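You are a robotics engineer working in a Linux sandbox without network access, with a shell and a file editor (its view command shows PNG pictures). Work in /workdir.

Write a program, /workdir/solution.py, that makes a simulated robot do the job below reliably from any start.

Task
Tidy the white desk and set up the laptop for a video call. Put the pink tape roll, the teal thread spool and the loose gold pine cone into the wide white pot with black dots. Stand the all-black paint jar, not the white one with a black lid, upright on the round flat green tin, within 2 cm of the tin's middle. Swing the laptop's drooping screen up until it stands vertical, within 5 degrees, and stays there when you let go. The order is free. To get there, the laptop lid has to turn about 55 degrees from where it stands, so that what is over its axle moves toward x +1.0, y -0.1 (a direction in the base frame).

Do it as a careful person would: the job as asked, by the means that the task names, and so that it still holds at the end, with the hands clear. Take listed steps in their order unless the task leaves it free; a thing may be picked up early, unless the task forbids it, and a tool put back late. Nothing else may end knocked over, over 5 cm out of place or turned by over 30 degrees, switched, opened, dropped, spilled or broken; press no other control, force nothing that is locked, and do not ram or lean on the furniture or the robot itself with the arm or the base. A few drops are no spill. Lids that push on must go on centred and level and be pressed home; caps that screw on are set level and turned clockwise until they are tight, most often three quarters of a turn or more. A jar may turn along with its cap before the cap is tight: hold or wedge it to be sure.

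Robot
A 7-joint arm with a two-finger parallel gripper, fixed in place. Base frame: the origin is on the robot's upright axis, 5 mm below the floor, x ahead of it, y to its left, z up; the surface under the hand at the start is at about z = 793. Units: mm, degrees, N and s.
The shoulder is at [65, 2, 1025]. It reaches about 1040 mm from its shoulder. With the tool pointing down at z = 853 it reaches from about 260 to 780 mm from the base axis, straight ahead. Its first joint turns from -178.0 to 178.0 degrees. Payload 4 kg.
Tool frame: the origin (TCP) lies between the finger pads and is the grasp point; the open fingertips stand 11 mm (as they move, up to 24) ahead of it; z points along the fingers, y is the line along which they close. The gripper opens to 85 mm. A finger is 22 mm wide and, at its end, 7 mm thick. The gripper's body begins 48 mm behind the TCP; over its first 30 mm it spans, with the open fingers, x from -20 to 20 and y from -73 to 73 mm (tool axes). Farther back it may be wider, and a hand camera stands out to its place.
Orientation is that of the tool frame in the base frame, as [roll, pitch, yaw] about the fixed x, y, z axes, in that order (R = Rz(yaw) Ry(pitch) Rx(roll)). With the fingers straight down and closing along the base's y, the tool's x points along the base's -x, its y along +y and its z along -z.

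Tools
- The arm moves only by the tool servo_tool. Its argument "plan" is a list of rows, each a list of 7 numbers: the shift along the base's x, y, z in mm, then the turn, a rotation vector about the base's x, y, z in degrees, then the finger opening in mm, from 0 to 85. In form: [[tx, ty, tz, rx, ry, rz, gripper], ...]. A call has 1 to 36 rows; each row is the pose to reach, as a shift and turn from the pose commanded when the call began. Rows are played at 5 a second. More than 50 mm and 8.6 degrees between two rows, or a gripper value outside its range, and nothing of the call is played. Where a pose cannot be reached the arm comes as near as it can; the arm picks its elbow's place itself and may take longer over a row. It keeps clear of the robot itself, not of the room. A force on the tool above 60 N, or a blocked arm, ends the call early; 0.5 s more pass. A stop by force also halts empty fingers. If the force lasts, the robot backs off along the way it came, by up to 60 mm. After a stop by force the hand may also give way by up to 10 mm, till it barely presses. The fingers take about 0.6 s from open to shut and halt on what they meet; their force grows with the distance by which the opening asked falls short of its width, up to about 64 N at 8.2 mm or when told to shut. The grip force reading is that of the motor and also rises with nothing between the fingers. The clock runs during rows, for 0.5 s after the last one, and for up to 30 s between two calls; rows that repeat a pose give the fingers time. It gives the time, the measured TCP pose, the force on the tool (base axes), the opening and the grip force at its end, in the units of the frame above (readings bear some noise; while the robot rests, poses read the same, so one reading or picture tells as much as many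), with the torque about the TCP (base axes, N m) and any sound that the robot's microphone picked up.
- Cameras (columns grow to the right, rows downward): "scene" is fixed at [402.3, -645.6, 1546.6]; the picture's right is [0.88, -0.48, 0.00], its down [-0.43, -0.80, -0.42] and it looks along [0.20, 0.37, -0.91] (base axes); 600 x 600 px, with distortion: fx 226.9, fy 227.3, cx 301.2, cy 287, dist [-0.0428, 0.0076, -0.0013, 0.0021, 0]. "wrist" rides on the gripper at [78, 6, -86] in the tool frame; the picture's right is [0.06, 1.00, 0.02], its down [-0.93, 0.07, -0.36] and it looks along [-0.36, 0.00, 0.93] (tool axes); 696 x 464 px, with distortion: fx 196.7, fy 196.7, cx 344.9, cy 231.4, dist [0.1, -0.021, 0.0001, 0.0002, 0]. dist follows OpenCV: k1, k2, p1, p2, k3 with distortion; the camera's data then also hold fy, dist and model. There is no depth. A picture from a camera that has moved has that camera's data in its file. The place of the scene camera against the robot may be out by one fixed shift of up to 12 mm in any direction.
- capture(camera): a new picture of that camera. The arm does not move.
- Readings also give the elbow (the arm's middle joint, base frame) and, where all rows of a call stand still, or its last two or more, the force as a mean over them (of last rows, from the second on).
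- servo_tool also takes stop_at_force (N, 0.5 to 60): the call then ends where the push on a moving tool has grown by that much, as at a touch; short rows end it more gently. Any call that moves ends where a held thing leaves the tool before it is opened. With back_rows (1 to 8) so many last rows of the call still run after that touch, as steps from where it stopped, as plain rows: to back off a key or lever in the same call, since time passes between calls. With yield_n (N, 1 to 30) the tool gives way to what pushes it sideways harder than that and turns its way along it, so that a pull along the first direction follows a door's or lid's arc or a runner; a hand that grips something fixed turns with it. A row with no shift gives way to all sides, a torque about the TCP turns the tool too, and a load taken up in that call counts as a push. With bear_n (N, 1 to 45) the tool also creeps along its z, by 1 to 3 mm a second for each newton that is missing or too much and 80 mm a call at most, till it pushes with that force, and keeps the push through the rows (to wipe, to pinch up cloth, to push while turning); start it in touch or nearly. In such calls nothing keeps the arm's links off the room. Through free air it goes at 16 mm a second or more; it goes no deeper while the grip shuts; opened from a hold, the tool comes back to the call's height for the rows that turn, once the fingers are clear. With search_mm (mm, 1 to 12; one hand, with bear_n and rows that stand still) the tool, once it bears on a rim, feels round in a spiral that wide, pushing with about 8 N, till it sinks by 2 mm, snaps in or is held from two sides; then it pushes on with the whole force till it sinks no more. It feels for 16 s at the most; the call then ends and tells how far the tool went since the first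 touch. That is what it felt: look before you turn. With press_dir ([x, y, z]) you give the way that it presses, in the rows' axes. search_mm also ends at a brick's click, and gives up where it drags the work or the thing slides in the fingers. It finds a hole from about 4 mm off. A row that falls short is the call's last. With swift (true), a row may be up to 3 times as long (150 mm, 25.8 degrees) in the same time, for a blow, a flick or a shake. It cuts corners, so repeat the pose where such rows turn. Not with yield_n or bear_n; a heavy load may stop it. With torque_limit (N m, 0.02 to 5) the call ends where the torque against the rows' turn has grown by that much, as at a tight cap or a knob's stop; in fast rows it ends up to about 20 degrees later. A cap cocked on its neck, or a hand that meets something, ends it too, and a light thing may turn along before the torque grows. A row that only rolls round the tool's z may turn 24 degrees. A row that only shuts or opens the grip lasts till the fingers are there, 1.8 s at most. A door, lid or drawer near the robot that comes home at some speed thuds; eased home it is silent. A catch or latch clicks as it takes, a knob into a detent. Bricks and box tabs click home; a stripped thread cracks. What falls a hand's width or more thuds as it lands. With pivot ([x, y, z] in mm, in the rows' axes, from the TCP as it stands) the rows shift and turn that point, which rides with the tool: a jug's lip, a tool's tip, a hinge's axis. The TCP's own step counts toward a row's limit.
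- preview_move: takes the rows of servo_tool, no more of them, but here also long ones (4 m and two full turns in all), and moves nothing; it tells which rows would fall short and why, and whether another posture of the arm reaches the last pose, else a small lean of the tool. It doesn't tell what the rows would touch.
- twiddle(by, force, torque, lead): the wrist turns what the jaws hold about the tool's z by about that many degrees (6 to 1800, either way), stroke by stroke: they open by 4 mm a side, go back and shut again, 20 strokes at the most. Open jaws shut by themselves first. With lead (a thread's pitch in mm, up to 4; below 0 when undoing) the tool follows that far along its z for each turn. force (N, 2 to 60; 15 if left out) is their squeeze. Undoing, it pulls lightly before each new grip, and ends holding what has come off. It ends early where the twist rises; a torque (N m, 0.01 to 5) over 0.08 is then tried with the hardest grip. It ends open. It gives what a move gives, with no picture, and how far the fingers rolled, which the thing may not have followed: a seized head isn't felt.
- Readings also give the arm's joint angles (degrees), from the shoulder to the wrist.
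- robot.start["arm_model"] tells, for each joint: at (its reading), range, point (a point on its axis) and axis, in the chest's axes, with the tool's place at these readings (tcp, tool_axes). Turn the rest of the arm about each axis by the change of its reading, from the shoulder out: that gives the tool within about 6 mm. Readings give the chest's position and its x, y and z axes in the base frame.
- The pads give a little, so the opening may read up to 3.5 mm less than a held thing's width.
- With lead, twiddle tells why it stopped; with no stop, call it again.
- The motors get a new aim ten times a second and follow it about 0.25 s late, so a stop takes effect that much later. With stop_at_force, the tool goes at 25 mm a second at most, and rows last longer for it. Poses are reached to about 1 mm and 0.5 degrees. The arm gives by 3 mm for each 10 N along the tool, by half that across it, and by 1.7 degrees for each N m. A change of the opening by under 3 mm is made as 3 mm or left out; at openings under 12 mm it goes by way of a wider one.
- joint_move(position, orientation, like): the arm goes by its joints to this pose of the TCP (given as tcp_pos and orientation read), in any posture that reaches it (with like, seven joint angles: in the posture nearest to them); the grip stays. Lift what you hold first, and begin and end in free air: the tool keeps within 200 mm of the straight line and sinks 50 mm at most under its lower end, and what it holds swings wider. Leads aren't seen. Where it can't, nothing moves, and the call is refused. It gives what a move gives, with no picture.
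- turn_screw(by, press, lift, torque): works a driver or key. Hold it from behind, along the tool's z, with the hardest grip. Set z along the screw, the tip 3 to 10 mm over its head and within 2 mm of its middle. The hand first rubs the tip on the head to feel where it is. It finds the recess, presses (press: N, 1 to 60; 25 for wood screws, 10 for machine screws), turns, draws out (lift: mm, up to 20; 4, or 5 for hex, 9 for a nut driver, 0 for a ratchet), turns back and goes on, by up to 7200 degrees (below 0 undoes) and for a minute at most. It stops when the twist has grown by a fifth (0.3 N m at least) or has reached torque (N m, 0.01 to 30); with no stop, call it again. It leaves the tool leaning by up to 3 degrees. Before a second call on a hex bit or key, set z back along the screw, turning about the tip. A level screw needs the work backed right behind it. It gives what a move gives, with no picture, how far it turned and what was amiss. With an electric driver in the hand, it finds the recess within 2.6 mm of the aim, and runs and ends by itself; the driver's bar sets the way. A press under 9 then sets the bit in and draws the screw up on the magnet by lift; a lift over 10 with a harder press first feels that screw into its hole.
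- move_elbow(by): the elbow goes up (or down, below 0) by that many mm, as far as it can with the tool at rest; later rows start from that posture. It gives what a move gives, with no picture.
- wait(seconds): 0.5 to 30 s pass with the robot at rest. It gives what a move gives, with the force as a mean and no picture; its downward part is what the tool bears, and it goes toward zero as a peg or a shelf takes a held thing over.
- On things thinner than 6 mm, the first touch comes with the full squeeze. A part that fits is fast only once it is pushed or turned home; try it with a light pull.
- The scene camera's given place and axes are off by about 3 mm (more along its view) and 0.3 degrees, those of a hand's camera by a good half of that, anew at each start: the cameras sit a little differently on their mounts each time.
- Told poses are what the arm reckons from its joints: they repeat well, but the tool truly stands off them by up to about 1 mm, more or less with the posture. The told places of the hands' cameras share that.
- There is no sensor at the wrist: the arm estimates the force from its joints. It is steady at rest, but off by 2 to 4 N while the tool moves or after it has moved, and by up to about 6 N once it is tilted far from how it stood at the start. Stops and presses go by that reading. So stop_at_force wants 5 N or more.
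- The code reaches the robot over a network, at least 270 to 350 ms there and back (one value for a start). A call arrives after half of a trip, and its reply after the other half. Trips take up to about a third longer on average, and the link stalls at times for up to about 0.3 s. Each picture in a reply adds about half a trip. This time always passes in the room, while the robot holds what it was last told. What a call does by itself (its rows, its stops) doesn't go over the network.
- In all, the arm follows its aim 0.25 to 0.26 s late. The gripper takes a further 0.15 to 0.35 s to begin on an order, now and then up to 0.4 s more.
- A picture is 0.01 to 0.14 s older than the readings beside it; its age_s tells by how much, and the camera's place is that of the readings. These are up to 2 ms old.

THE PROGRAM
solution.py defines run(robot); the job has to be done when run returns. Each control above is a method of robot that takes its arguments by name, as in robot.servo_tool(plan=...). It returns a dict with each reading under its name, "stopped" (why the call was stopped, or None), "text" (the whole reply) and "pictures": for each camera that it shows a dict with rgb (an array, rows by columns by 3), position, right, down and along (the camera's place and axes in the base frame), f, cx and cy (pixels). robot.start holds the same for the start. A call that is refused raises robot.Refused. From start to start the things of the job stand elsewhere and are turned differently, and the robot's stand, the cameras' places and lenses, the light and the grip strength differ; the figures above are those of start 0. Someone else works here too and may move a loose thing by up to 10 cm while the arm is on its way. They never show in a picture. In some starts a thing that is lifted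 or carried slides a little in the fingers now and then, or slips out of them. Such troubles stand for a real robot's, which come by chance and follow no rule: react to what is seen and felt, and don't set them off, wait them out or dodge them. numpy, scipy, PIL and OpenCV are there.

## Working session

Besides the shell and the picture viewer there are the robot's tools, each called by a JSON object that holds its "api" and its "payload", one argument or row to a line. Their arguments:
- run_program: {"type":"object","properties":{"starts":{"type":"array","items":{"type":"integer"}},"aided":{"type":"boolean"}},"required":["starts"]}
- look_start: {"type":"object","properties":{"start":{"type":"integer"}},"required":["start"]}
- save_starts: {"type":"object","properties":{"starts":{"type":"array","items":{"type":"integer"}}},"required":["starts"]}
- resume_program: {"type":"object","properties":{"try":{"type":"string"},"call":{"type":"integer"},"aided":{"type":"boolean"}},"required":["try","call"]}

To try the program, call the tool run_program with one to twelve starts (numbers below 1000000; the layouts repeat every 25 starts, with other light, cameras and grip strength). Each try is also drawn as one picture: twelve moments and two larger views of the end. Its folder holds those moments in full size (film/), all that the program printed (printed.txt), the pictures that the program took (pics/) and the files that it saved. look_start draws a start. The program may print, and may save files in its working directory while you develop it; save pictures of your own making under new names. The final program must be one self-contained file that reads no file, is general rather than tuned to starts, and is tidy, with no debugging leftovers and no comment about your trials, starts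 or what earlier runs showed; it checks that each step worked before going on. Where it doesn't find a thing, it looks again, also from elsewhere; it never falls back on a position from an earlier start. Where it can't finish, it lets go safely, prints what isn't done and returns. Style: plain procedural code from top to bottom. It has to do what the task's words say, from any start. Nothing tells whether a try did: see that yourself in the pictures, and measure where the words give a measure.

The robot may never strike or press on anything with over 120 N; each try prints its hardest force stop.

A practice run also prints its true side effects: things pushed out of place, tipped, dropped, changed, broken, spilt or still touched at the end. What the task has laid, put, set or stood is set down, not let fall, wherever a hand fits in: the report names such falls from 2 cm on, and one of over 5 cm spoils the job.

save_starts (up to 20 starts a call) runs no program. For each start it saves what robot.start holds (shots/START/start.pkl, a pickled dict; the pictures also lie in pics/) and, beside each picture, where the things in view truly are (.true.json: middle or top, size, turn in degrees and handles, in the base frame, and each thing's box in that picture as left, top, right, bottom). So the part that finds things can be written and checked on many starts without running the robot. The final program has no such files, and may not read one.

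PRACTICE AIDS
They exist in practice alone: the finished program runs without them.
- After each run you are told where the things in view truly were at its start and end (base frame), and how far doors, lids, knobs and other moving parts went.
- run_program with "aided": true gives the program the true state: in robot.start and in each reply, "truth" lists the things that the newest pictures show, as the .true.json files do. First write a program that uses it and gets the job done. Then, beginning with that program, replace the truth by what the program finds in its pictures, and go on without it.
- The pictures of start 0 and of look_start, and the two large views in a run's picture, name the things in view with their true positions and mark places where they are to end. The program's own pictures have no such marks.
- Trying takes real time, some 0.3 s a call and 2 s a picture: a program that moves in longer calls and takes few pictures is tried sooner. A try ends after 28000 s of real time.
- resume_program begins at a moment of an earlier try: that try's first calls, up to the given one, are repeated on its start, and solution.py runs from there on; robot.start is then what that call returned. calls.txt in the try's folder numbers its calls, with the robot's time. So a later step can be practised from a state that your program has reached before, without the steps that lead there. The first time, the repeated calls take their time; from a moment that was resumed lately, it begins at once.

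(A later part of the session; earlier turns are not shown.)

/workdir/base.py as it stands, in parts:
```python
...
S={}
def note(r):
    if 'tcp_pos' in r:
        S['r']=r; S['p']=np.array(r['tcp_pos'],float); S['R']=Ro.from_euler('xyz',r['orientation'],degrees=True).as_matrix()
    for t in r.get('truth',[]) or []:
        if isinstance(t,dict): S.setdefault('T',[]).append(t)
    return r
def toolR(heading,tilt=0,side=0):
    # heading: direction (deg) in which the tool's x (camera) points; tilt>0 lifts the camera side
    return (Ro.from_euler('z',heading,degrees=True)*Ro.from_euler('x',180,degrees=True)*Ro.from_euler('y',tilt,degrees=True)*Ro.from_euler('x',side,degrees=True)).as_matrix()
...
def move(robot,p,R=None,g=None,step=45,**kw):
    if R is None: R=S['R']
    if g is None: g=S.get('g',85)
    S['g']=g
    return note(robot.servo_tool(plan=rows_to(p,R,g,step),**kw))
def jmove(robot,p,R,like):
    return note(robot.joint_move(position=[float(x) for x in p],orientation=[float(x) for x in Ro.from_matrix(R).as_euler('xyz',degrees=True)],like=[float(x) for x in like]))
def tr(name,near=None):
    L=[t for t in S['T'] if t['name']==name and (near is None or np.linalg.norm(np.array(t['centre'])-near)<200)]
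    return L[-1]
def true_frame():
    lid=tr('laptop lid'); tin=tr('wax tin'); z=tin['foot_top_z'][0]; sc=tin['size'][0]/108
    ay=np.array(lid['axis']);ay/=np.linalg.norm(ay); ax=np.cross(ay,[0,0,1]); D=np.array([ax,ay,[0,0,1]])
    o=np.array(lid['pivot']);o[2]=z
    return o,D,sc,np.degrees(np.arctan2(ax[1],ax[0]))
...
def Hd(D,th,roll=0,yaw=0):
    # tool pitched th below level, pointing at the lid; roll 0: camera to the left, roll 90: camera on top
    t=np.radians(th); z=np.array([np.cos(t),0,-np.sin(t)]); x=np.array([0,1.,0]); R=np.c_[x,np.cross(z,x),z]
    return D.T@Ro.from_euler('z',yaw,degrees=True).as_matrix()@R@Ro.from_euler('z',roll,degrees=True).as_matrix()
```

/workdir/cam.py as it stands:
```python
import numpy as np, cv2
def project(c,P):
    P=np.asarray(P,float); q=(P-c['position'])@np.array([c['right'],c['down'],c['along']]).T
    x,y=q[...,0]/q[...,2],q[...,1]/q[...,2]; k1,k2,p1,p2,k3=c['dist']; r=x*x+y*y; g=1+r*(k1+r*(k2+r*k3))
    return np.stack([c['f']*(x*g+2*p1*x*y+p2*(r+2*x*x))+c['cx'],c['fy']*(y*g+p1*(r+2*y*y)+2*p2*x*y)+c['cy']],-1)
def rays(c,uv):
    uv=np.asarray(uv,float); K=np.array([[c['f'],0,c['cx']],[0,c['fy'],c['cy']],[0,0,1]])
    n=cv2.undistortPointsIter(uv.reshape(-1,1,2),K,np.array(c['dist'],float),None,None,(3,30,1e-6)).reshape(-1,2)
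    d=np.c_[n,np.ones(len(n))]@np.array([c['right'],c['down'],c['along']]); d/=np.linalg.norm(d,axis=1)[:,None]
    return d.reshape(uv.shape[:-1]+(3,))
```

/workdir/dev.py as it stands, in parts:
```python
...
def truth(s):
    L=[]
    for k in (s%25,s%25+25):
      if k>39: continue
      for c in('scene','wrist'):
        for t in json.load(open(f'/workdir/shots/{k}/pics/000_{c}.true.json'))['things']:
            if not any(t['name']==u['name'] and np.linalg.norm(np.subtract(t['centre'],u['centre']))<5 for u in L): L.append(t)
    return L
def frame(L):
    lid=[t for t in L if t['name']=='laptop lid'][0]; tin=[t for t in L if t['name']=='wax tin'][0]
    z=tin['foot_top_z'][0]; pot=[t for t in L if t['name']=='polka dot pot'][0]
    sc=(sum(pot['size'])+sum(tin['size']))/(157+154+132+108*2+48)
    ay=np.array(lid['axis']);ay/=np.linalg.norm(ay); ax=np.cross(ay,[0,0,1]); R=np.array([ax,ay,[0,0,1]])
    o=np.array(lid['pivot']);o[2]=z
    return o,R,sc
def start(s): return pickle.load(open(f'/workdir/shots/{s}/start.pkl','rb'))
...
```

View /workdir/v/a.png

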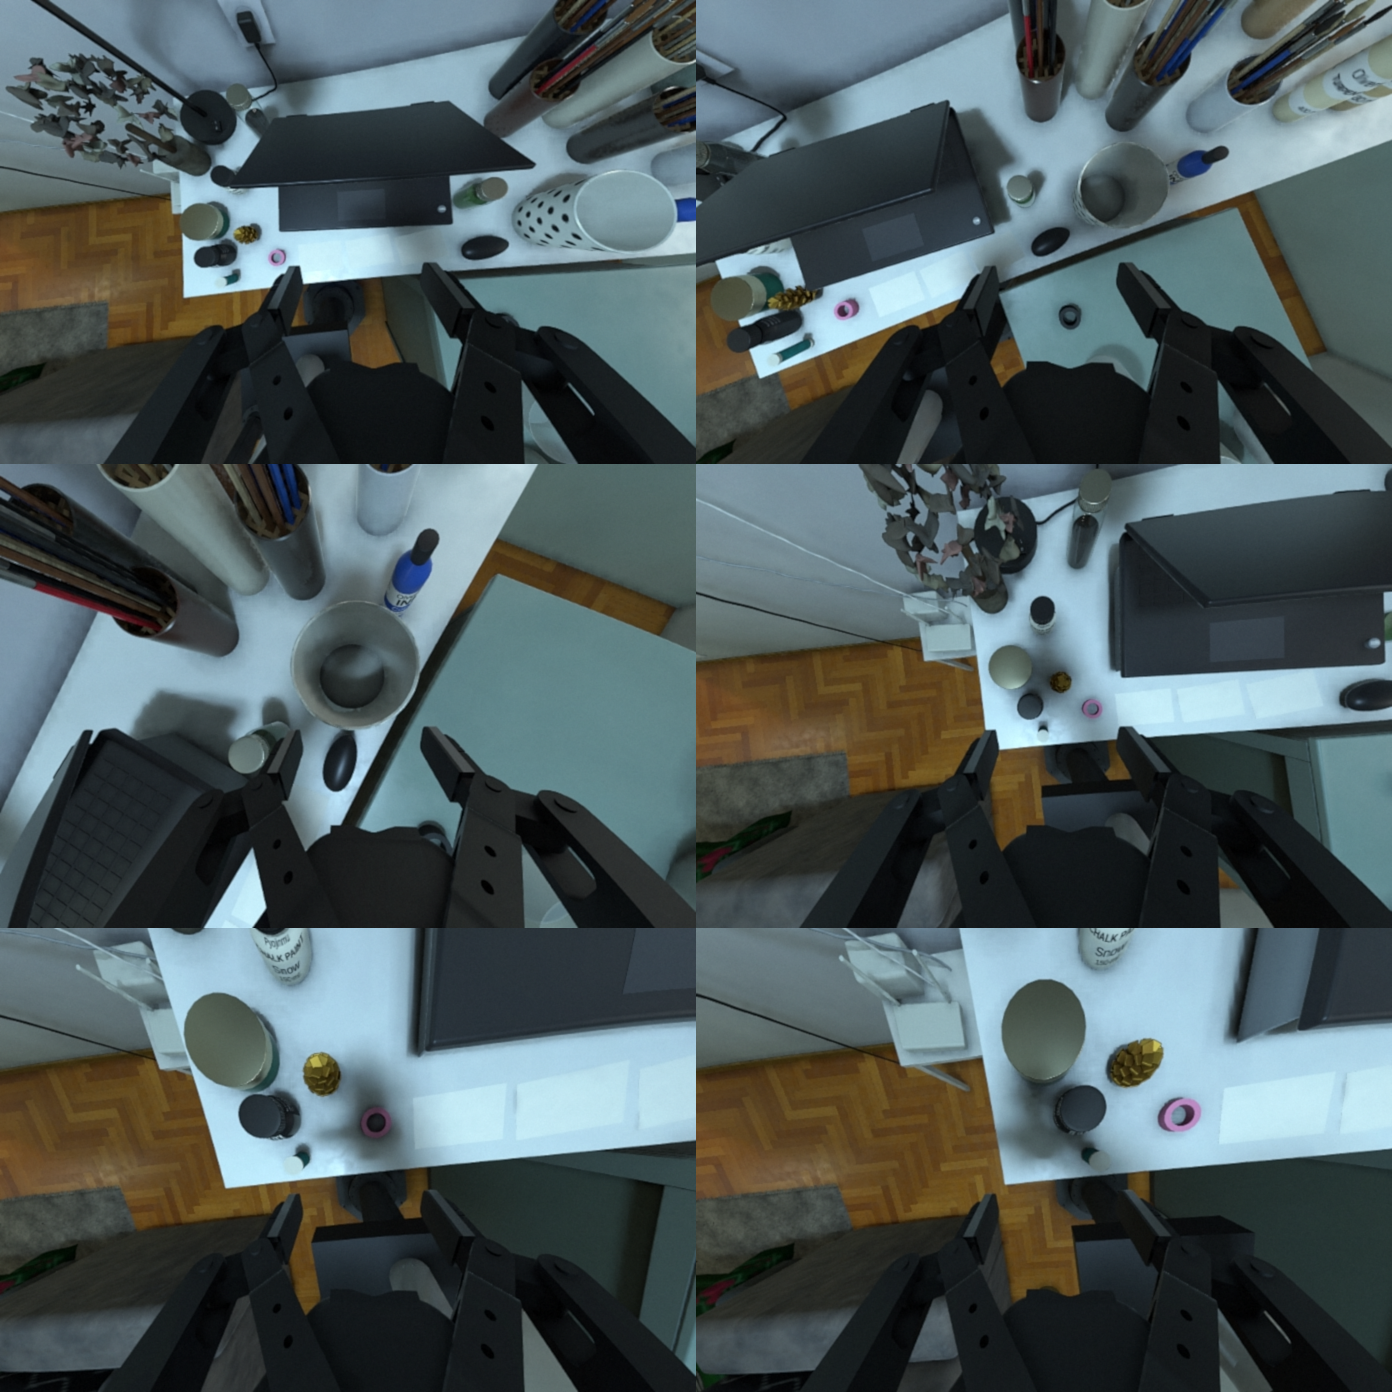

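```bash
cd /workdir && python3 -c "
from dev import *
for s in range(25):
    L=truth(s);o,D,sc=frame(L);lid=[t for t in L if t['name']=='laptop lid'][0];piv=np.array(lid['pivot'])
    b=D@(-piv)
    yy=np.clip(b[1],-190*sc,190*sc)
    out=[]
    for u,h in((35,304),(82,332)):
        w=piv+np.array([-u,yy,h])@D
        out.append(round(np.hypot(np.hypot(w[0],w[1])-60,w[2]-1025)))
    m=start(s)['arm_model']
    print(s,round(sc,3),b,out)
print(m)
print([ (t['name']) for t in truth(0)])
print([ t for t in truth(0) if 'laptop' in t['name'] or 'key' in t['name']])
"; cat runs/010_start25/printed.txt | cut -c1-220 | head -40
```

```text
0 1.0 [-769.9  165.7 -892. ] [696, 659]
1 0.907 [-742.7  110.1 -813. ] [654, 613]
2 0.979 [-763.6  153.6 -868. ] [685, 646]
3 0.987 [-765.9  169.5 -883. ] [690, 652]
4 1.01 [-834.9  128.8 -900. ] [761, 723]
5 1.017 [-852.  153. -909.] [780, 742]
6 0.993 [-782.8  137.9 -881. ] [706, 668]
7 0.979 [-775.5  122.1 -865. ] [696, 656]
8 1.007 [-836.1  104.6 -886. ] [759, 720]
9 1.01 [-811.9  143.6 -902. ] [739, 702]
10 0.888 [-761.4  115.4 -780. ] [669, 625]
11 0.918 [-778.9  158.  -819. ] [691, 649]
12 0.99 [-759.9  118.6 -879. ] [683, 645]
13 1.017 [-761.9  186.3 -900. ] [690, 654]
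14 1.024 [-805.2  135.3 -896. ] [731, 694]
15 0.926 [-818.5   78.8 -826. ] [731, 689]
16 1.006 [-803.1  110.  -898. ] [730, 692]
17 1.017 [-800.4  131.4 -906. ] [729, 692]
18 1.01 [-778.2  142.9 -892. ] [704, 667]
19 0.987 [-786.9  138.9 -867. ] [707, 668]
20 0.89 [-729.6  141.3 -786. ] [638, 595]
21 0.99 [-793.8  179.4 -867. ] [714, 675]
22 0.982 [-786.7  164.1 -868. ] [707, 668]
23 0.905 [-764.   132.5 -810. ] [675, 633]
24 0.914 [-821.5  150.  -819. ] [733, 691]
{'at': [-124.26, -28.53, -70.4, 85.07, -27.63, 103.51, -130.63], 'range': [[-175.0, 175.0], [-126.0, 126.0], [-175.0, 175.0], [2.0, 145.0], [-175.0, 175.0], [-117.0, 117.0], [-175.0, 175.0]], 'point': [[60.0, 0.0, -128.4], [55.6, 3.0, 0.0], [106.9, 89.7, 184.8], [168.2, 175.9, 366.8], [305.0, 25.4, 412.9], [372.2, -52.6, 437.8], [372.6, -52.6, 270.4]], 'axis': [[0.0, 0.0, 1.0], [0.8264, -0.563, 0.0], [-0.2689, -0.3948, -0.8785], [0.7432, 0.4952, -0.45], [-0.6335, 0.7371, -0.2352], [0.7583, 0.652, 0.0009], [-0.0017, 0.0006, 1.0]], 'slides': [False, False, False, False, False, False, False], 'tcp': [372.9, -52.7, 128.3], 'tool_axes': [[-1.0, -0.0011, -0.0017], [-0.0011, 1.0, -0.0007], [0.0017, -0.0006, -1.0]]}
['paper tape roll', 'polka dot pot', 'thread spool', 'pine cone', 'chalk paint pot', 'wax tin', 'laptop lid', 'note slip', 'chalk paint pot']
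[{'name': 'laptop lid', 'centre': [636.0, -223.0, 974.0], 'moves': 'turns', 'axis': [0.09, 1.0, 0.0], 'pivot': [752.0, -234.0, 892.0], 'now': 35.0, 'shut_open': [0.0, 125.0], 'box': [238, 171, 358, 282]}]
[ 0.9 -0.   0.5]
pre th 75.2 tip [-300.4    1.2   56.7] lid 35.0 slid [0. 0. 0.] F [ 0.6 -1.2  0.1] T 0.07 [-11  14  27 107 -19  48 133]  5.5
in th 47.8 tip [-169.7   -0.9    6.2] lid 35.0 slid [0. 0. 0.] F [-0.1  0.1 -1.2] T -0.07 [-64  33 -43 118 -57  -3 176]  8.4
bear th 46.9 tip [-169.5   -0.1   -5.6] lid 35.0 slid [0. 0. 0.] F [-7.4  2.1 29.3] T -0.01 [-68  37 -48 119 -50  -9 173]  12.2
0 th 52.1 tip [-172.    -3.1   -5.4] lid 35.2 slid [ 3.6 -6.7  0. ] F [-7.1 12.9 30.4] T -3.52 [-46  29 -19 114 -60   8 174]  14.0
1 th 57.2 tip [-176.    -2.4   -5.6] lid 38.0 slid [ 7.7 -7.3  0. ] F [-9.4 10.4 30. ] T -1.98 [-30  27   2 110 -47  18 155]  15.7
2 th 65.0 tip [-175.8    2.2   -5.4] lid 41.4 slid [12.8 -7.9  0. ] F [-11.7  -0.7  34. ] T -3.22 [-18  30  15 101 -34  32 142]  17.4
3 th 71.7 tip [-178.6    2.9   -5.3] lid 45.4 slid [12.8 -7.9  0. ] F [-19.7   1.   31.5] T -4.42 [-13  32  21  93 -28  42 132]  19.2
4 th 83.4 tip [-203.3   -7.7   -4.2] lid 49.7 slid [44.2 -0.   0. ] F [-1.6  0.7  3.3] T 0.08 [-10  40  25  77 -21  61 123] stopped in row 4: the arm was blocked (hand on something outside); the commanded 21.5
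5 th 88.7 tip [-217.   -15.9    1.8] lid 49.3 slid [67.  3. -2.] F [ 1.1 -0.4  0.9] T 0.16 [-11  45  25  66 -18  71 119] stopped in row 4: the arm was blocked (hand on something outside); the commanded 23.6
back th 45.8 tip [-118.2    2.7    9.9] lid 49.4 slid [65.   2.8  0. ] F [-0.9 -0.3  0.3] T -0.00 [-39  36 -20 101 -50   4 161]  27.8
88.99588441286437
bear th 43.6 tip [-89.2   0.2  -5.4] lid 49.4 slid [65.   2.8  0. ] F [-9.5  0.7 27. ] T 0.09 [-42  43 -26  97 -47  -1 161]  32.1
0 th 47.8 tip [-89.1   0.3  -5.6] lid 49.3 slid [65.   2.8  0. ] F [-16.7   4.1  39. ] T -0.07 [-31  40  -9  93 -47  11 155]  33.8
1 th 51.5 tip [-89.5  -0.1  -1.9] lid 49.3 slid [70.   3.3 -4. ] F [-12.7   4.3  37.1] T -0.68 [-23  40   3  88 -44  20 147]  35.5
2 th 53.5 tip [-89.8  -0.1   0.7] lid 49.4 slid [76.1  1.8 -7. ] F [-9.2  0.1  0.8] T -0.94 [-20  41   7  85 -41  24 142] stopped in row 4: the arm was blocked; the commanded pose is now the measured on 37.7
3 th 57.7 tip [-89.8   1.7   7.8] lid 49.4 slid [ 81.3   0.3 -15. ] F [-8.1  1.8 25.5] T -0.72 [-16  43  13  78 -36  33 134]  39.3
4 th 61.1 tip [-93.2   2.2  10.1] lid 49.4 slid [ 91.4  -0.8 -19. ] F [-1.7  1.4  1.7] T -0.60 [-14  46  16  72 -33  39 129] stopped in row 4: the arm was blocked; the commanded pose is now the measured on 41.6
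5 th 65.7 tip [-86.7   2.9  34.5] lid 49.4 slid [ 90.5  -1.9 -50. ] F [ 5.1 -1.3 14.1] T -0.31 [-13  49  19  64 -29  48 124]  43.3
6 th 69.7 tip [-80.6   2.2  49.3] lid 49.5 slid [ 90.3   1.1 -83. ] F [12.3  0.  22.3] T -0.15 [-12  54  20  57 -28  54 120]  45.0
7 th 74.0 tip [-86.    1.8  48.6] lid 49.4 slid [ 97.3   0.7 -83. ] F [2.5 0.3 1.2] T -0.19 [-13  58  21  47 -25  63 116] stopped in row 4: the arm was blocked (hand on something outside); the commanded 47.2
out th 45.8 tip [-185.1    2.8   80. ] lid 49.5 slid [121.4   0.9 -61. ] F [ 3.7 -1.2  6.2] T 0.45 [-40  35 -20 102 -52   5 163]  50.0
```

```bash
cd /workdir && cat base.py > solution.py && cat >> solution.py <<'EOF'
def run(robot):
    r=note(robot.start)
    o,D,sc,yaw=true_frame(); piv0=piv=np.array(tr('laptop lid')['pivot']); L=284*sc
    y0=np.clip((D@-piv)[1],80*sc,150*sc)
    pt=np.array([0,0,24.])
    def at(rb,h,R): return piv+np.array([-rb,y0,-3+h])@D-R@pt
    def st(n):
        t=tr('laptop lid'); z=D@S['R'][:,2]; tip=D@(S['p']+S['R']@pt-t['pivot']); th=np.arctan2(-z[2],z[0]); a=np.radians(t['now'])
        e=np.array([L*np.cos(a)+tip[0],L*np.sin(a)-tip[2]]); l=e@[np.cos(th),np.sin(th)]; w=e@[-np.sin(th),np.cos(th)]
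        F=D@S['r']['ft_force']; T=D@(S['r']['torque']+np.cross(-S['R']@pt/1000,S['r']['ft_force']))
        print(n,'th %.1f a %.1f l %.0f w %.1f'%(np.degrees(th),t['now'],l,w),tip,'sl',(D@(t['pivot']-piv0)).round(),'F',F.round(),'T %.2f N %.1f'%(T[1],-T[1]/l*1000),np.round(S['r']['joint angles']).astype(int),(S['r']['stopped'] or '')[17:70])
        return t['now']
    roll=-55; rb=165*sc
    jmove(robot,np.array([420,-140,1180])@D,toolR(yaw,30),[-yaw+20,0,0,85,0,65,10])
    R=Hd(D,65,roll); jmove(robot,at(330,90,R),R,[-yaw,10,0,110,0,30,145]); st('pre')
    R=Hd(D,50,roll); move(robot,at(260,25,R),R,0,step=15); move(robot,at(rb,10,R),R,0,step=8); st('in')
    kw=dict(bear_n=45,press_dir=[0,0,-1])
    note(robot.servo_tool(plan=[[0,0,0,0,0,0,0]]*8,**kw)); st('bear')
    for k in range(30):
        rows=[[0,0,0,*map(float,D[1]*0.75*(i+1)),0] for i in range(4)]
        note(robot.servo_tool(plan=rows,pivot=[float(x) for x in S['R']@pt],**kw))
        a=st(k)
        if a>86 or S['r']['stopped'] or np.linalg.norm(tr('laptop lid')['pivot']-piv0)>30: break
    robot.capture(camera='scene'); robot.capture(camera='wrist')
EOF
```

```text
(no output)
```

{"api": "run_program", "payload": {
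  "starts": [0,2,25],
  "aided": true
}}

```text
start 0: the program ran to its end; ended at 43 s after 18 calls; force stops 0; side effects: laptop is still touched; laptop lid is still touched; picture: runs/012_start0/film.png
truly, at the start (base frame, mm): paper tape roll middle [416.0, 48.0, 801.0], turned 151.0 degrees; polka dot pot middle [432.0, -683.0, 858.0], turned 84.0 degrees; thread spool middle [372.0, 181.0, 822.0], turned 11.0 degrees; pine cone middle [494.0, 121.0, 826.0], turned 2.0 degrees; chalk paint pot middle [444.0, 203.0, 832.0], turned 153.0 degrees; wax tin middle [546.0, 240.0, 817.0], turned -107.0 degrees; laptop lid middle [636.0, -223.0, 974.0], turned to 35.0 degrees (shut 0.0, open 125.0); note slip middle [403.0, -81.0, 793.0], its own corners [[362.0, -15.0, 793.0], [360.0, -146.0, 793.0], [444.0, -147.0, 793.0], [446.0, -16.0, 793.0]], 100% lying open
truly, at the end (base frame, mm): paper tape roll middle [416.0, 48.0, 801.0], turned 151.0 degrees; polka dot pot middle [432.0, -683.0, 858.0], turned 84.0 degrees; thread spool middle [372.0, 181.0, 822.0], turned 11.0 degrees; pine cone middle [494.0, 121.0, 826.0], turned 2.0 degrees; chalk paint pot middle [444.0, 203.0, 832.0], turned 153.0 degrees; wax tin middle [546.0, 240.0, 817.0], turned -107.0 degrees; laptop lid middle [684.0, -232.0, 1001.0], turned to 50.0 degrees (shut 0.0, open 125.0); laptop middle [633.0, -225.0, 879.0], turned -98.0 degrees; laptop riser middle [608.0, -221.0, 831.0], turned -95.0 degrees; bead jar middle [801.0, 38.0, 865.0], turned -74.0 degrees; chalk paint pot middle [656.0, 146.0, 832.0], turned -91.0 degrees; note slip middle [403.0, -81.0, 793.0], its own corners [[362.0, -15.0, 793.0], [360.0, -146.0, 793.0], [444.0, -147.0,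 793.0], [446.0, -16.0, 793.0]], 100% lying open; note slip middle [400.0, -228.0, 793.0], its own corners [[355.0, -165.0, 793.0], [362.0, -296.0, 793.0], [446.0, -291.0, 793.0], [439.0, -160.0, 793.0]], 100% lying open; arm lamp middle [772.0, 117.0, 1069.0], turned -91.0 degrees; arm lamp switch middle [830.0, 174.0, 824.0], turned to -9.0 degrees (shut -9.0, open 9.0); arm lamp cord middle [933.0, 35.0, 819.0]
truly, parts that move: laptop lid turns from 0 (shut) to 125 (open) degrees: 35 at the start, 34.9 to 50 on the way, 50 at the end; laptop power key slides from 0 (shut) to 3 (open) mm: -0 at the start, -0 to -0 on the way, -0 at the end; arm lamp switch turns from -9 (shut) to 9 (open) degrees: -9 at the start, -9 to -9 on the way, -9 at the end
pre th 65.1 a 35.0 l 28 w 120.6 [-330.3  149.6   86.8] sl [0. 0. 0.] F [ 1. -0.  1.] T -0.16 N 5.6 [  3  -4  13 125  -1  34 150] 
in th 49.5 a 35.0 l 161 w 51.2 [-167.2  150.1    7.5] sl [2. 0. 0.] F [-1.  1. -1.] T -0.56 N 3.5 [-16  22  -9 125  -8  -7 157] 
bear th 46.8 a 35.0 l 162 w 59.6 [-164.8  153.     3.8] sl [ 6. -3.  0.] F [-10.   1.  46.] T 0.30 N -1.9 [-16  24 -10 126  -6 -13 156] 
0 th 49.9 a 34.9 l 166 w 50.0 [-164.1  152.8    3.2] sl [ 6. -3.  0.] F [-8.  1. 42.] T 0.07 N -0.4 [-15  24  -8 123  -8  -6 157] 
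1 th 52.0 a 35.6 l 170 w 46.9 [-163.4  152.8    2.9] sl [ 6. -3.  0.] F [-9. -0. 43.] T -0.37 N 2.2 [-13  23  -5 121  -8  -2 157] 
2 th 54.4 a 36.6 l 174 w 44.0 [-162.8  152.8    2.4] sl [ 6. -3.  0.] F [-9.  1. 46.] T -0.60 N 3.5 [-11  23  -4 118  -8   3 157] 
3 th 57.5 a 38.0 l 178 w 41.7 [-163.   152.5    2. ] sl [ 7. -3.  0.] F [-6. -0. 44.] T -0.30 N 1.7 [ -9  24  -1 115  -8   9 156] 
4 th 60.6 a 39.4 l 184 w 38.3 [-162.7  152.8    1.4] sl [ 7. -3.  0.] F [-8.  0. 47.] T -0.44 N 2.4 [ -8  24   0 111  -7  15 155] 
5 th 62.7 a 40.9 l 188 w 38.2 [-162.2  152.5    1. ] sl [ 7. -3.  0.] F [-8. -0. 46.] T -1.26 N 6.7 [ -7  25   2 109  -7  19 154] 
6 th 65.9 a 43.1 l 195 w 37.6 [-161.9  152.7    0.4] sl [ 7. -3.  0.] F [-5. -0. 44.] T -0.70 N 3.6 [ -6  26   3 105  -6  25 153] 
7 th 69.2 a 45.4 l 202 w 36.3 [-161.6  152.5    0.1] sl [ 7. -3.  0.] F [-7. -1. 47.] T -0.99 N 4.9 [ -6  27   4 101  -5  31 152] 
8 th 72.1 a 47.5 l 209 w 35.4 [-161.4  152.4   -0.6] sl [ 7. -3.  0.] F [-5. -1. 45.] T -0.81 N 3.9 [ -5  29   4  98  -5  36 152] 
9 th 74.9 a 49.6 l 216 w 34.2 [-161.   152.3   -1.2] sl [ 7. -3.  0.] F [-6. -1. 46.] T -1.04 N 4.8 [ -5  30   4  94  -4  41 151] 
10 th 77.3 a 50.0 l 218 w 30.1 [-163.9  158.9   -1.4] sl [23. -9.  0.] F [-0.  0.  2.] T 0.07 N -0.3 [ -6  33   4  89  -4  46 151]  the arm was blocked (hand on something outside); the

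start 2: the program ran to its end; ended at 45 s after 19 calls; force stops 0; side effects: laptop is still touched; laptop lid is still touched; picture: runs/012_start2/film.png
truly, at the start (base frame, mm): paper tape roll middle [450.0, 56.0, 778.0], turned -149.0 degrees; polka dot pot middle [378.0, -671.0, 835.0], turned -86.0 degrees; thread spool middle [392.0, 154.0, 799.0], turned 18.0 degrees; pine cone middle [454.0, 129.0, 803.0], turned 57.0 degrees; chalk paint pot middle [396.0, 266.0, 809.0], turned -115.0 degrees; wax tin middle [560.0, 227.0, 794.0], turned -104.0 degrees; laptop lid middle [629.0, -224.0, 948.0], turned to 35.0 degrees (shut 0.0, open 125.0); laptop power key middle [477.0, -389.0, 864.0], slid to -0.0 (shut 0.0, open 3.0); paper tape roll middle [201.0, -483.0, 829.0], turned -92.0 degrees; note slip middle [398.0, -223.0, 771.0], its own corners [[355.0, -160.0, 770.0], [359.0, -289.0, 770.0], [441.0, -286.0, 771.0], [437.0, -158.0, 771.0]], 100% lying open; note slip middle [392.0, -367.0, 771.0], its own corners [[345.0, -307.0, 770.0], [358.0, -435.0, 771.0], [440.0, -427.0, 770.0], [427.0, -299.0, 771.0]], 100% lying open; note slip middle [404.0, -80.0, 771.0], its own corners [[366.0, -14.0, 770.0], [360.0, -142.0, 770.0], [443.0, -146.0, 771.0], [448.0, -17.0, 770.0]], 100% lying open; laptop middle [603.0, -222.0, 854.0], turned -96.0 degrees; computer mouse middle [373.0, -501.0, 787.0], turned -71.0 degrees; clear tub middle [31.0, -489.0, 849.0], turned -67.0 degrees
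truly, at the end (base frame, mm): paper tape roll middle [450.0, 56.0, 778.0], turned -149.0 degrees; polka dot pot middle [378.0, -671.0, 835.0], turned -86.0 degrees; thread spool middle [392.0, 154.0, 799.0], turned 18.0 degrees; pine cone middle [454.0, 129.0, 803.0], turned 57.0 degrees; chalk paint pot middle [396.0, 266.0, 809.0], turned -115.0 degrees; wax tin middle [560.0, 227.0, 794.0], turned -104.0 degrees; laptop lid middle [681.0, -233.0, 977.0], turned to 51.4 degrees (shut 0.0, open 125.0); laptop middle [629.0, -224.0, 854.0], turned -100.0 degrees; laptop riser middle [602.0, -221.0, 808.0], turned -96.0 degrees; bead jar middle [779.0, 23.0, 837.0], turned -110.0 degrees; chalk paint pot middle [657.0, 136.0, 809.0], turned -92.0 degrees; note slip middle [404.0, -80.0, 771.0], its own corners [[366.0, -14.0, 770.0], [360.0, -142.0, 770.0], [443.0, -146.0, 771.0], [448.0, -17.0, 770.0]], 100% lying open; note slip middle [398.0, -223.0, 771.0], its own corners [[355.0, -160.0, 770.0], [359.0, -289.0, 770.0], [441.0, -286.0, 771.0], [437.0, -158.0, 771.0]], 100% lying open; arm lamp middle [770.0, 106.0, 1041.0], turned -92.0 degrees; arm lamp switch middle [828.0, 160.0, 801.0], turned to -9.0 degrees (shut -9.0, open 9.0); arm lamp cord middle [925.0, 21.0, 796.0]
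truly, parts that move: laptop lid turns from 0 (shut) to 125 (open) degrees: 35 at the start, 35 to 51.4 on the way, 51.4 at the end; laptop power key slides from 0 (shut) to 3 (open) mm: -0 at the start, -0 to -0 on the way, -0 at the end; arm lamp switch turns from -9 (shut) to 9 (open) degrees: -9 at the start, -9 to -9 on the way, -9 at the end
pre th 64.9 a 35.0 l 23 w 122.5 [-329.6  147.    87.2] sl [0. 0. 0.] F [ 1. -0. -0.] T 0.02 N -0.9 [ 10  -3  19 130   0  28 147] 
in th 49.3 a 35.0 l 159 w 51.2 [-163.6  147.1    6.2] sl [1. 0. 0.] F [-7. -1. -2.] T -1.13 N 7.1 [-13  25  -6 127  -4 -13 151] 
bear th 48.1 a 35.0 l 161 w 55.1 [-161.9  147.     3.3] sl [ 2. -1.  0.] F [-19.  -1.  45.] T 0.44 N -2.7 [-13  26  -6 128  -3 -16 151] 
0 th 49.6 a 35.0 l 163 w 49.6 [-160.2  148.2    3.3] sl [ 4. -2.  0.] F [-15.   1.  42.] T -0.34 N 2.1 [-13  26  -5 126  -3 -12 151] 
1 th 50.7 a 35.2 l 165 w 47.0 [-159.6  148.1    3.1] sl [ 4. -2.  0.] F [-17.   0.  43.] T -1.47 N 8.9 [-13  26  -5 124  -3 -10 151] 
2 th 53.2 a 36.3 l 169 w 44.7 [-159.1  148.1    2.6] sl [ 4. -2.  0.] F [-18.   0.  46.] T -1.55 N 9.2 [-12  26  -4 122  -3  -4 150] 
3 th 56.6 a 37.9 l 175 w 42.5 [-159.4  147.9    2. ] sl [ 5. -1.  0.] F [-16.   1.  44.] T -1.73 N 9.9 [-10  26  -2 118  -3   2 150] 
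4 th 59.5 a 39.2 l 179 w 39.4 [-158.9  148.     1.5] sl [ 5. -1.  0.] F [-17.  -0.  45.] T -1.87 N 10.4 [-10  26  -2 115  -3   8 150] 
5 th 61.7 a 40.7 l 184 w 38.9 [-158.4  147.8    1.2] sl [ 5. -1.  0.] F [-16.  -1.  46.] T -1.95 N 10.6 [ -9  27  -1 112  -3  12 150] 
6 th 64.0 a 42.3 l 189 w 38.4 [-157.8  148.1    0.7] sl [ 5. -1.  0.] F [-17.   1.  44.] T -2.54 N 13.4 [ -9  27   0 110  -2  17 149] 
7 th 67.2 a 44.5 l 196 w 37.2 [-157.1  149.1    0.2] sl [ 5. -2.  0.] F [-17.   0.  45.] T -2.70 N 13.8 [ -8  28   0 106  -2  23 148] 
8 th 70.3 a 46.8 l 203 w 37.4 [-157.8  149.2   -0.1] sl [ 6. -2.  0.] F [-16.  -1.  44.] T -2.69 N 13.3 [ -8  30   0 102  -2  28 148] 
9 th 73.0 a 48.7 l 209 w 36.1 [-157.4  149.    -0.9] sl [ 6. -2.  0.] F [-14.   0.  45.] T -2.66 N 12.7 [ -8  31   1  99  -1  33 148] 
10 th 76.1 a 51.1 l 216 w 35.1 [-157.1  149.3   -1.5] sl [ 6. -2.  0.] F [-14.  -1.  45.] T -2.90 N 13.4 [ -8  32   1  95  -1  39 147] 
11 th 80.5 a 51.4 l 218 w 26.9 [-164.3  158.3   -2.1] sl [26. -9.  0.] F [-3. -1.  2.] T -0.24 N 1.1 [ -8  36   0  87  -1  48 147]  the arm was blocked (hand on something outside); the

start 25: the program ran to its end; ended at 45 s after 19 calls; force stops 0; side effects: laptop is still touched; picture: runs/012_start25/film.png
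truly, at the start (base frame, mm): paper tape roll middle [416.0, 48.0, 801.0], turned 151.0 degrees; polka dot pot middle [432.0, -683.0, 858.0], turned 84.0 degrees; thread spool middle [372.0, 181.0, 822.0], turned 11.0 degrees; pine cone middle [494.0, 121.0, 826.0], turned 2.0 degrees; chalk paint pot middle [444.0, 203.0, 832.0], turned 153.0 degrees; wax tin middle [546.0, 240.0, 817.0], turned -107.0 degrees; laptop lid middle [636.0, -223.0, 974.0], turned to 35.0 degrees (shut 0.0, open 125.0); chalk paint pot middle [656.0, 146.0, 832.0], turned -91.0 degrees
truly, at the end (base frame, mm): paper tape roll middle [416.0, 48.0, 801.0], turned 151.0 degrees; polka dot pot middle [432.0, -683.0, 858.0], turned 84.0 degrees; thread spool middle [372.0, 181.0, 822.0], turned 11.0 degrees; pine cone middle [494.0, 121.0, 826.0], turned 2.0 degrees; chalk paint pot middle [444.0, 203.0, 832.0], turned 153.0 degrees; wax tin middle [546.0, 240.0, 817.0], turned -107.0 degrees; laptop lid middle [688.0, -231.0, 1001.0], turned to 49.9 degrees (shut 0.0, open 125.0); laptop middle [638.0, -223.0, 879.0], turned -99.0 degrees; laptop riser middle [608.0, -221.0, 831.0], turned -95.0 degrees; bead jar middle [801.0, 38.0, 865.0], turned -74.0 degrees; chalk paint pot middle [656.0, 146.0, 832.0], turned -91.0 degrees; note slip middle [403.0, -81.0, 793.0], its own corners [[362.0, -15.0, 793.0], [360.0, -146.0, 793.0], [444.0, -147.0, 793.0], [446.0, -16.0, 793.0]], 100% lying open; note slip middle [400.0, -228.0, 793.0], its own corners [[355.0, -165.0, 793.0], [362.0, -296.0, 793.0], [446.0, -291.0, 793.0], [439.0, -160.0, 793.0]], 100% lying open; arm lamp middle [772.0, 117.0, 1069.0], turned -91.0 degrees; arm lamp switch middle [830.0, 174.0, 824.0], turned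 to -9.0 degrees (shut -9.0, open 9.0); laptop power key middle [500.0, -387.0, 889.0], slid to -0.0 (shut 0.0, open 3.0)
truly, parts that move: laptop lid turns from 0 (shut) to 125 (open) degrees: 35 at the start, 35 to 49.9 on the way, 49.9 at the end; laptop power key slides from 0 (shut) to 3 (open) mm: -0 at the start, -0 to -0 on the way, -0 at the end; arm lamp switch turns from -9 (shut) to 9 (open) degrees: -9 at the start, -9 to -9 on the way, -9 at the end
pre th 64.9 a 35.0 l 28 w 120.2 [-329.6  149.9   86.7] sl [0. 0. 0.] F [-0. -0. -0.] T -0.12 N 4.2 [  6  -4  15 126  -1  34 150] 
in th 49.2 a 35.0 l 162 w 51.3 [-165.4  150.2    6.5] sl [0. 0. 0.] F [-4.  1. -1.] T -0.46 N 2.8 [-15  22  -8 125  -2  -8 151] 
bear th 47.8 a 35.0 l 164 w 56.5 [-164.6  150.9    3.7] sl [0. 0. 0.] F [-20.   2.  46.] T 0.62 N -3.8 [-15  23  -8 126  -1 -11 151] 
0 th 50.1 a 35.0 l 166 w 49.5 [-163.9  150.8    3.5] sl [0. 0. 0.] F [-20.  -0.  44.] T 0.12 N -0.7 [-15  23  -7 124  -2  -6 151] 
1 th 50.9 a 35.0 l 168 w 47.0 [-163.4  151.4    3. ] sl [ 3. -1.  0.] F [-17.  -1.  40.] T -1.15 N 6.9 [-14  23  -6 122  -2  -4 150] 
2 th 52.2 a 35.4 l 170 w 45.0 [-162.8  151.6    2.5] sl [ 3. -1.  0.] F [-21.   2.  45.] T -2.02 N 11.9 [-13  23  -6 121  -2  -2 150] 
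3 th 55.3 a 36.8 l 175 w 41.9 [-162.1  151.9    2.2] sl [ 3. -1.  0.] F [-20.   1.  45.] T -2.13 N 12.2 [-12  23  -5 118  -2   4 150] 
4 th 57.6 a 37.9 l 179 w 40.7 [-162.6  151.5    1.6] sl [ 4. -1.  0.] F [-18.   1.  45.] T -2.08 N 11.6 [-12  24  -4 115  -2   9 150] 
5 th 60.1 a 39.5 l 184 w 40.0 [-162.1  152.5    1.5] sl [ 4. -2.  0.] F [-18.  -0.  45.] T -2.37 N 12.9 [-11  24  -3 112  -2  14 149] 
6 th 62.0 a 40.9 l 188 w 39.6 [-161.3  152.4    0.9] sl [ 4. -2.  0.] F [-13.  -1.  42.] T -3.40 N 18.1 [-10  25  -3 110  -1  18 149] 
7 th 65.4 a 43.2 l 196 w 38.7 [-160.7  152.5    0.4] sl [ 4. -2.  0.] F [-19.   1.  44.] T -3.54 N 18.1 [-10  26  -2 106  -1  24 148] 
8 th 68.2 a 45.2 l 202 w 38.6 [-161.1  152.5    0. ] sl [ 5. -2.  0.] F [-23.   1.  45.] T -4.17 N 20.7 [ -9  27  -2 102   0  29 148] 
9 th 70.8 a 47.0 l 207 w 37.3 [-160.7  152.7   -0.5] sl [ 5. -2.  0.] F [-18.   2.  43.] T -3.74 N 18.0 [ -9  28  -2  99   0  34 147] 
10 th 73.6 a 49.1 l 214 w 35.9 [-160.   152.4   -0.9] sl [ 5. -2.  0.] F [-17.   2.  45.] T -4.09 N 19.1 [ -9  29  -2  96   0  38 147] 
11 th 80.2 a 49.9 l 218 w 27.5 [-173.   164.1   -2.3] sl [ 28. -10.   0.] F [-3.  1.  5.] T 0.22 N -1.0 [ -9  34  -2  85   0  51 147]  the arm was blocked (hand on something outside); the
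```

```bash
cd /workdir && cat base.py > solution.py && cat >> solution.py <<'EOF'
def run(robot):
    r=note(robot.start)
    o,D,sc,yaw=true_frame(); piv0=piv=np.array(tr('laptop lid')['pivot']); L=284*sc
    y0=60*sc
    pt=np.array([0,0,24.])
    def at(rb,h,R): return np.array(tr('laptop lid')['pivot'])+np.array([-rb,y0,-3+h])@D-R@pt
    def st(n):
        t=tr('laptop lid'); z=D@S['R'][:,2]; tip=D@(S['p']+S['R']@pt-t['pivot']); th=np.arctan2(-z[2],z[0]); a=np.radians(t['now'])
        e=np.array([L*np.cos(a)+tip[0],L*np.sin(a)-tip[2]]); l=e@[np.cos(th),np.sin(th)]; w=e@[-np.sin(th),np.cos(th)]
        F=D@S['r']['ft_force']; T=D@(S['r']['torque']+np.cross(-S['R']@pt/1000,S['r']['ft_force']))
        print(n,'th %.1f a %.1f l %.0f w %.1f'%(np.degrees(th),t['now'],l,w),tip.round(),'sl',(D@(t['pivot']-piv0)).round(),'F',F.round(),'T %.2f'%(T[1]),np.round(S['r']['joint angles']).astype(int)[2:6],(S['r']['stopped'] or '')[17:70])
        return t['now'],l
    rb=165*sc
    jmove(robot,np.array([420,-140,1180])@D,toolR(yaw,30),[-yaw+20,0,0,85,0,65,10])
    R=Hd(D,65,-55); jmove(robot,at(320*sc,90,R),R,[-yaw,10,0,110,0,30,145]); st('pre')
    R=Hd(D,47,-55); move(robot,at(260*sc,25,R),R,0,step=15); move(robot,at(rb,12,R),R,0,step=8); st('in')
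    kw=dict(bear_n=45,press_dir=[0,0,-1])
    def stroke(end,step):
      note(robot.servo_tool(plan=[[0,0,0,0,0,0,0]]*8,**kw)); st('bear')
      for k in range(30):
        rows=[[0,0,0,*map(float,D[1]*step/4*(i+1)),0] for i in range(4)]
        note(robot.servo_tool(plan=rows,pivot=[float(x) for x in S['R']@pt],**kw))
        a,l=st(k)
        if a>86 or l>end or S['r']['stopped'] or np.linalg.norm(tr('laptop lid')['pivot']-piv0)>30: break
      return a
    a=stroke(194,4)
    R=Hd(D,a+8,-55); move(robot,at(rb,15,R),R,0,step=3); st('off')
    R=Hd(D,a+6,30); move(robot,at(rb,14,R),R,0,step=3); st('rolled')
    stroke(999,3.5)
    robot.capture(camera='scene'); robot.capture(camera='wrist')
EOF
```

```text
(no output)
```

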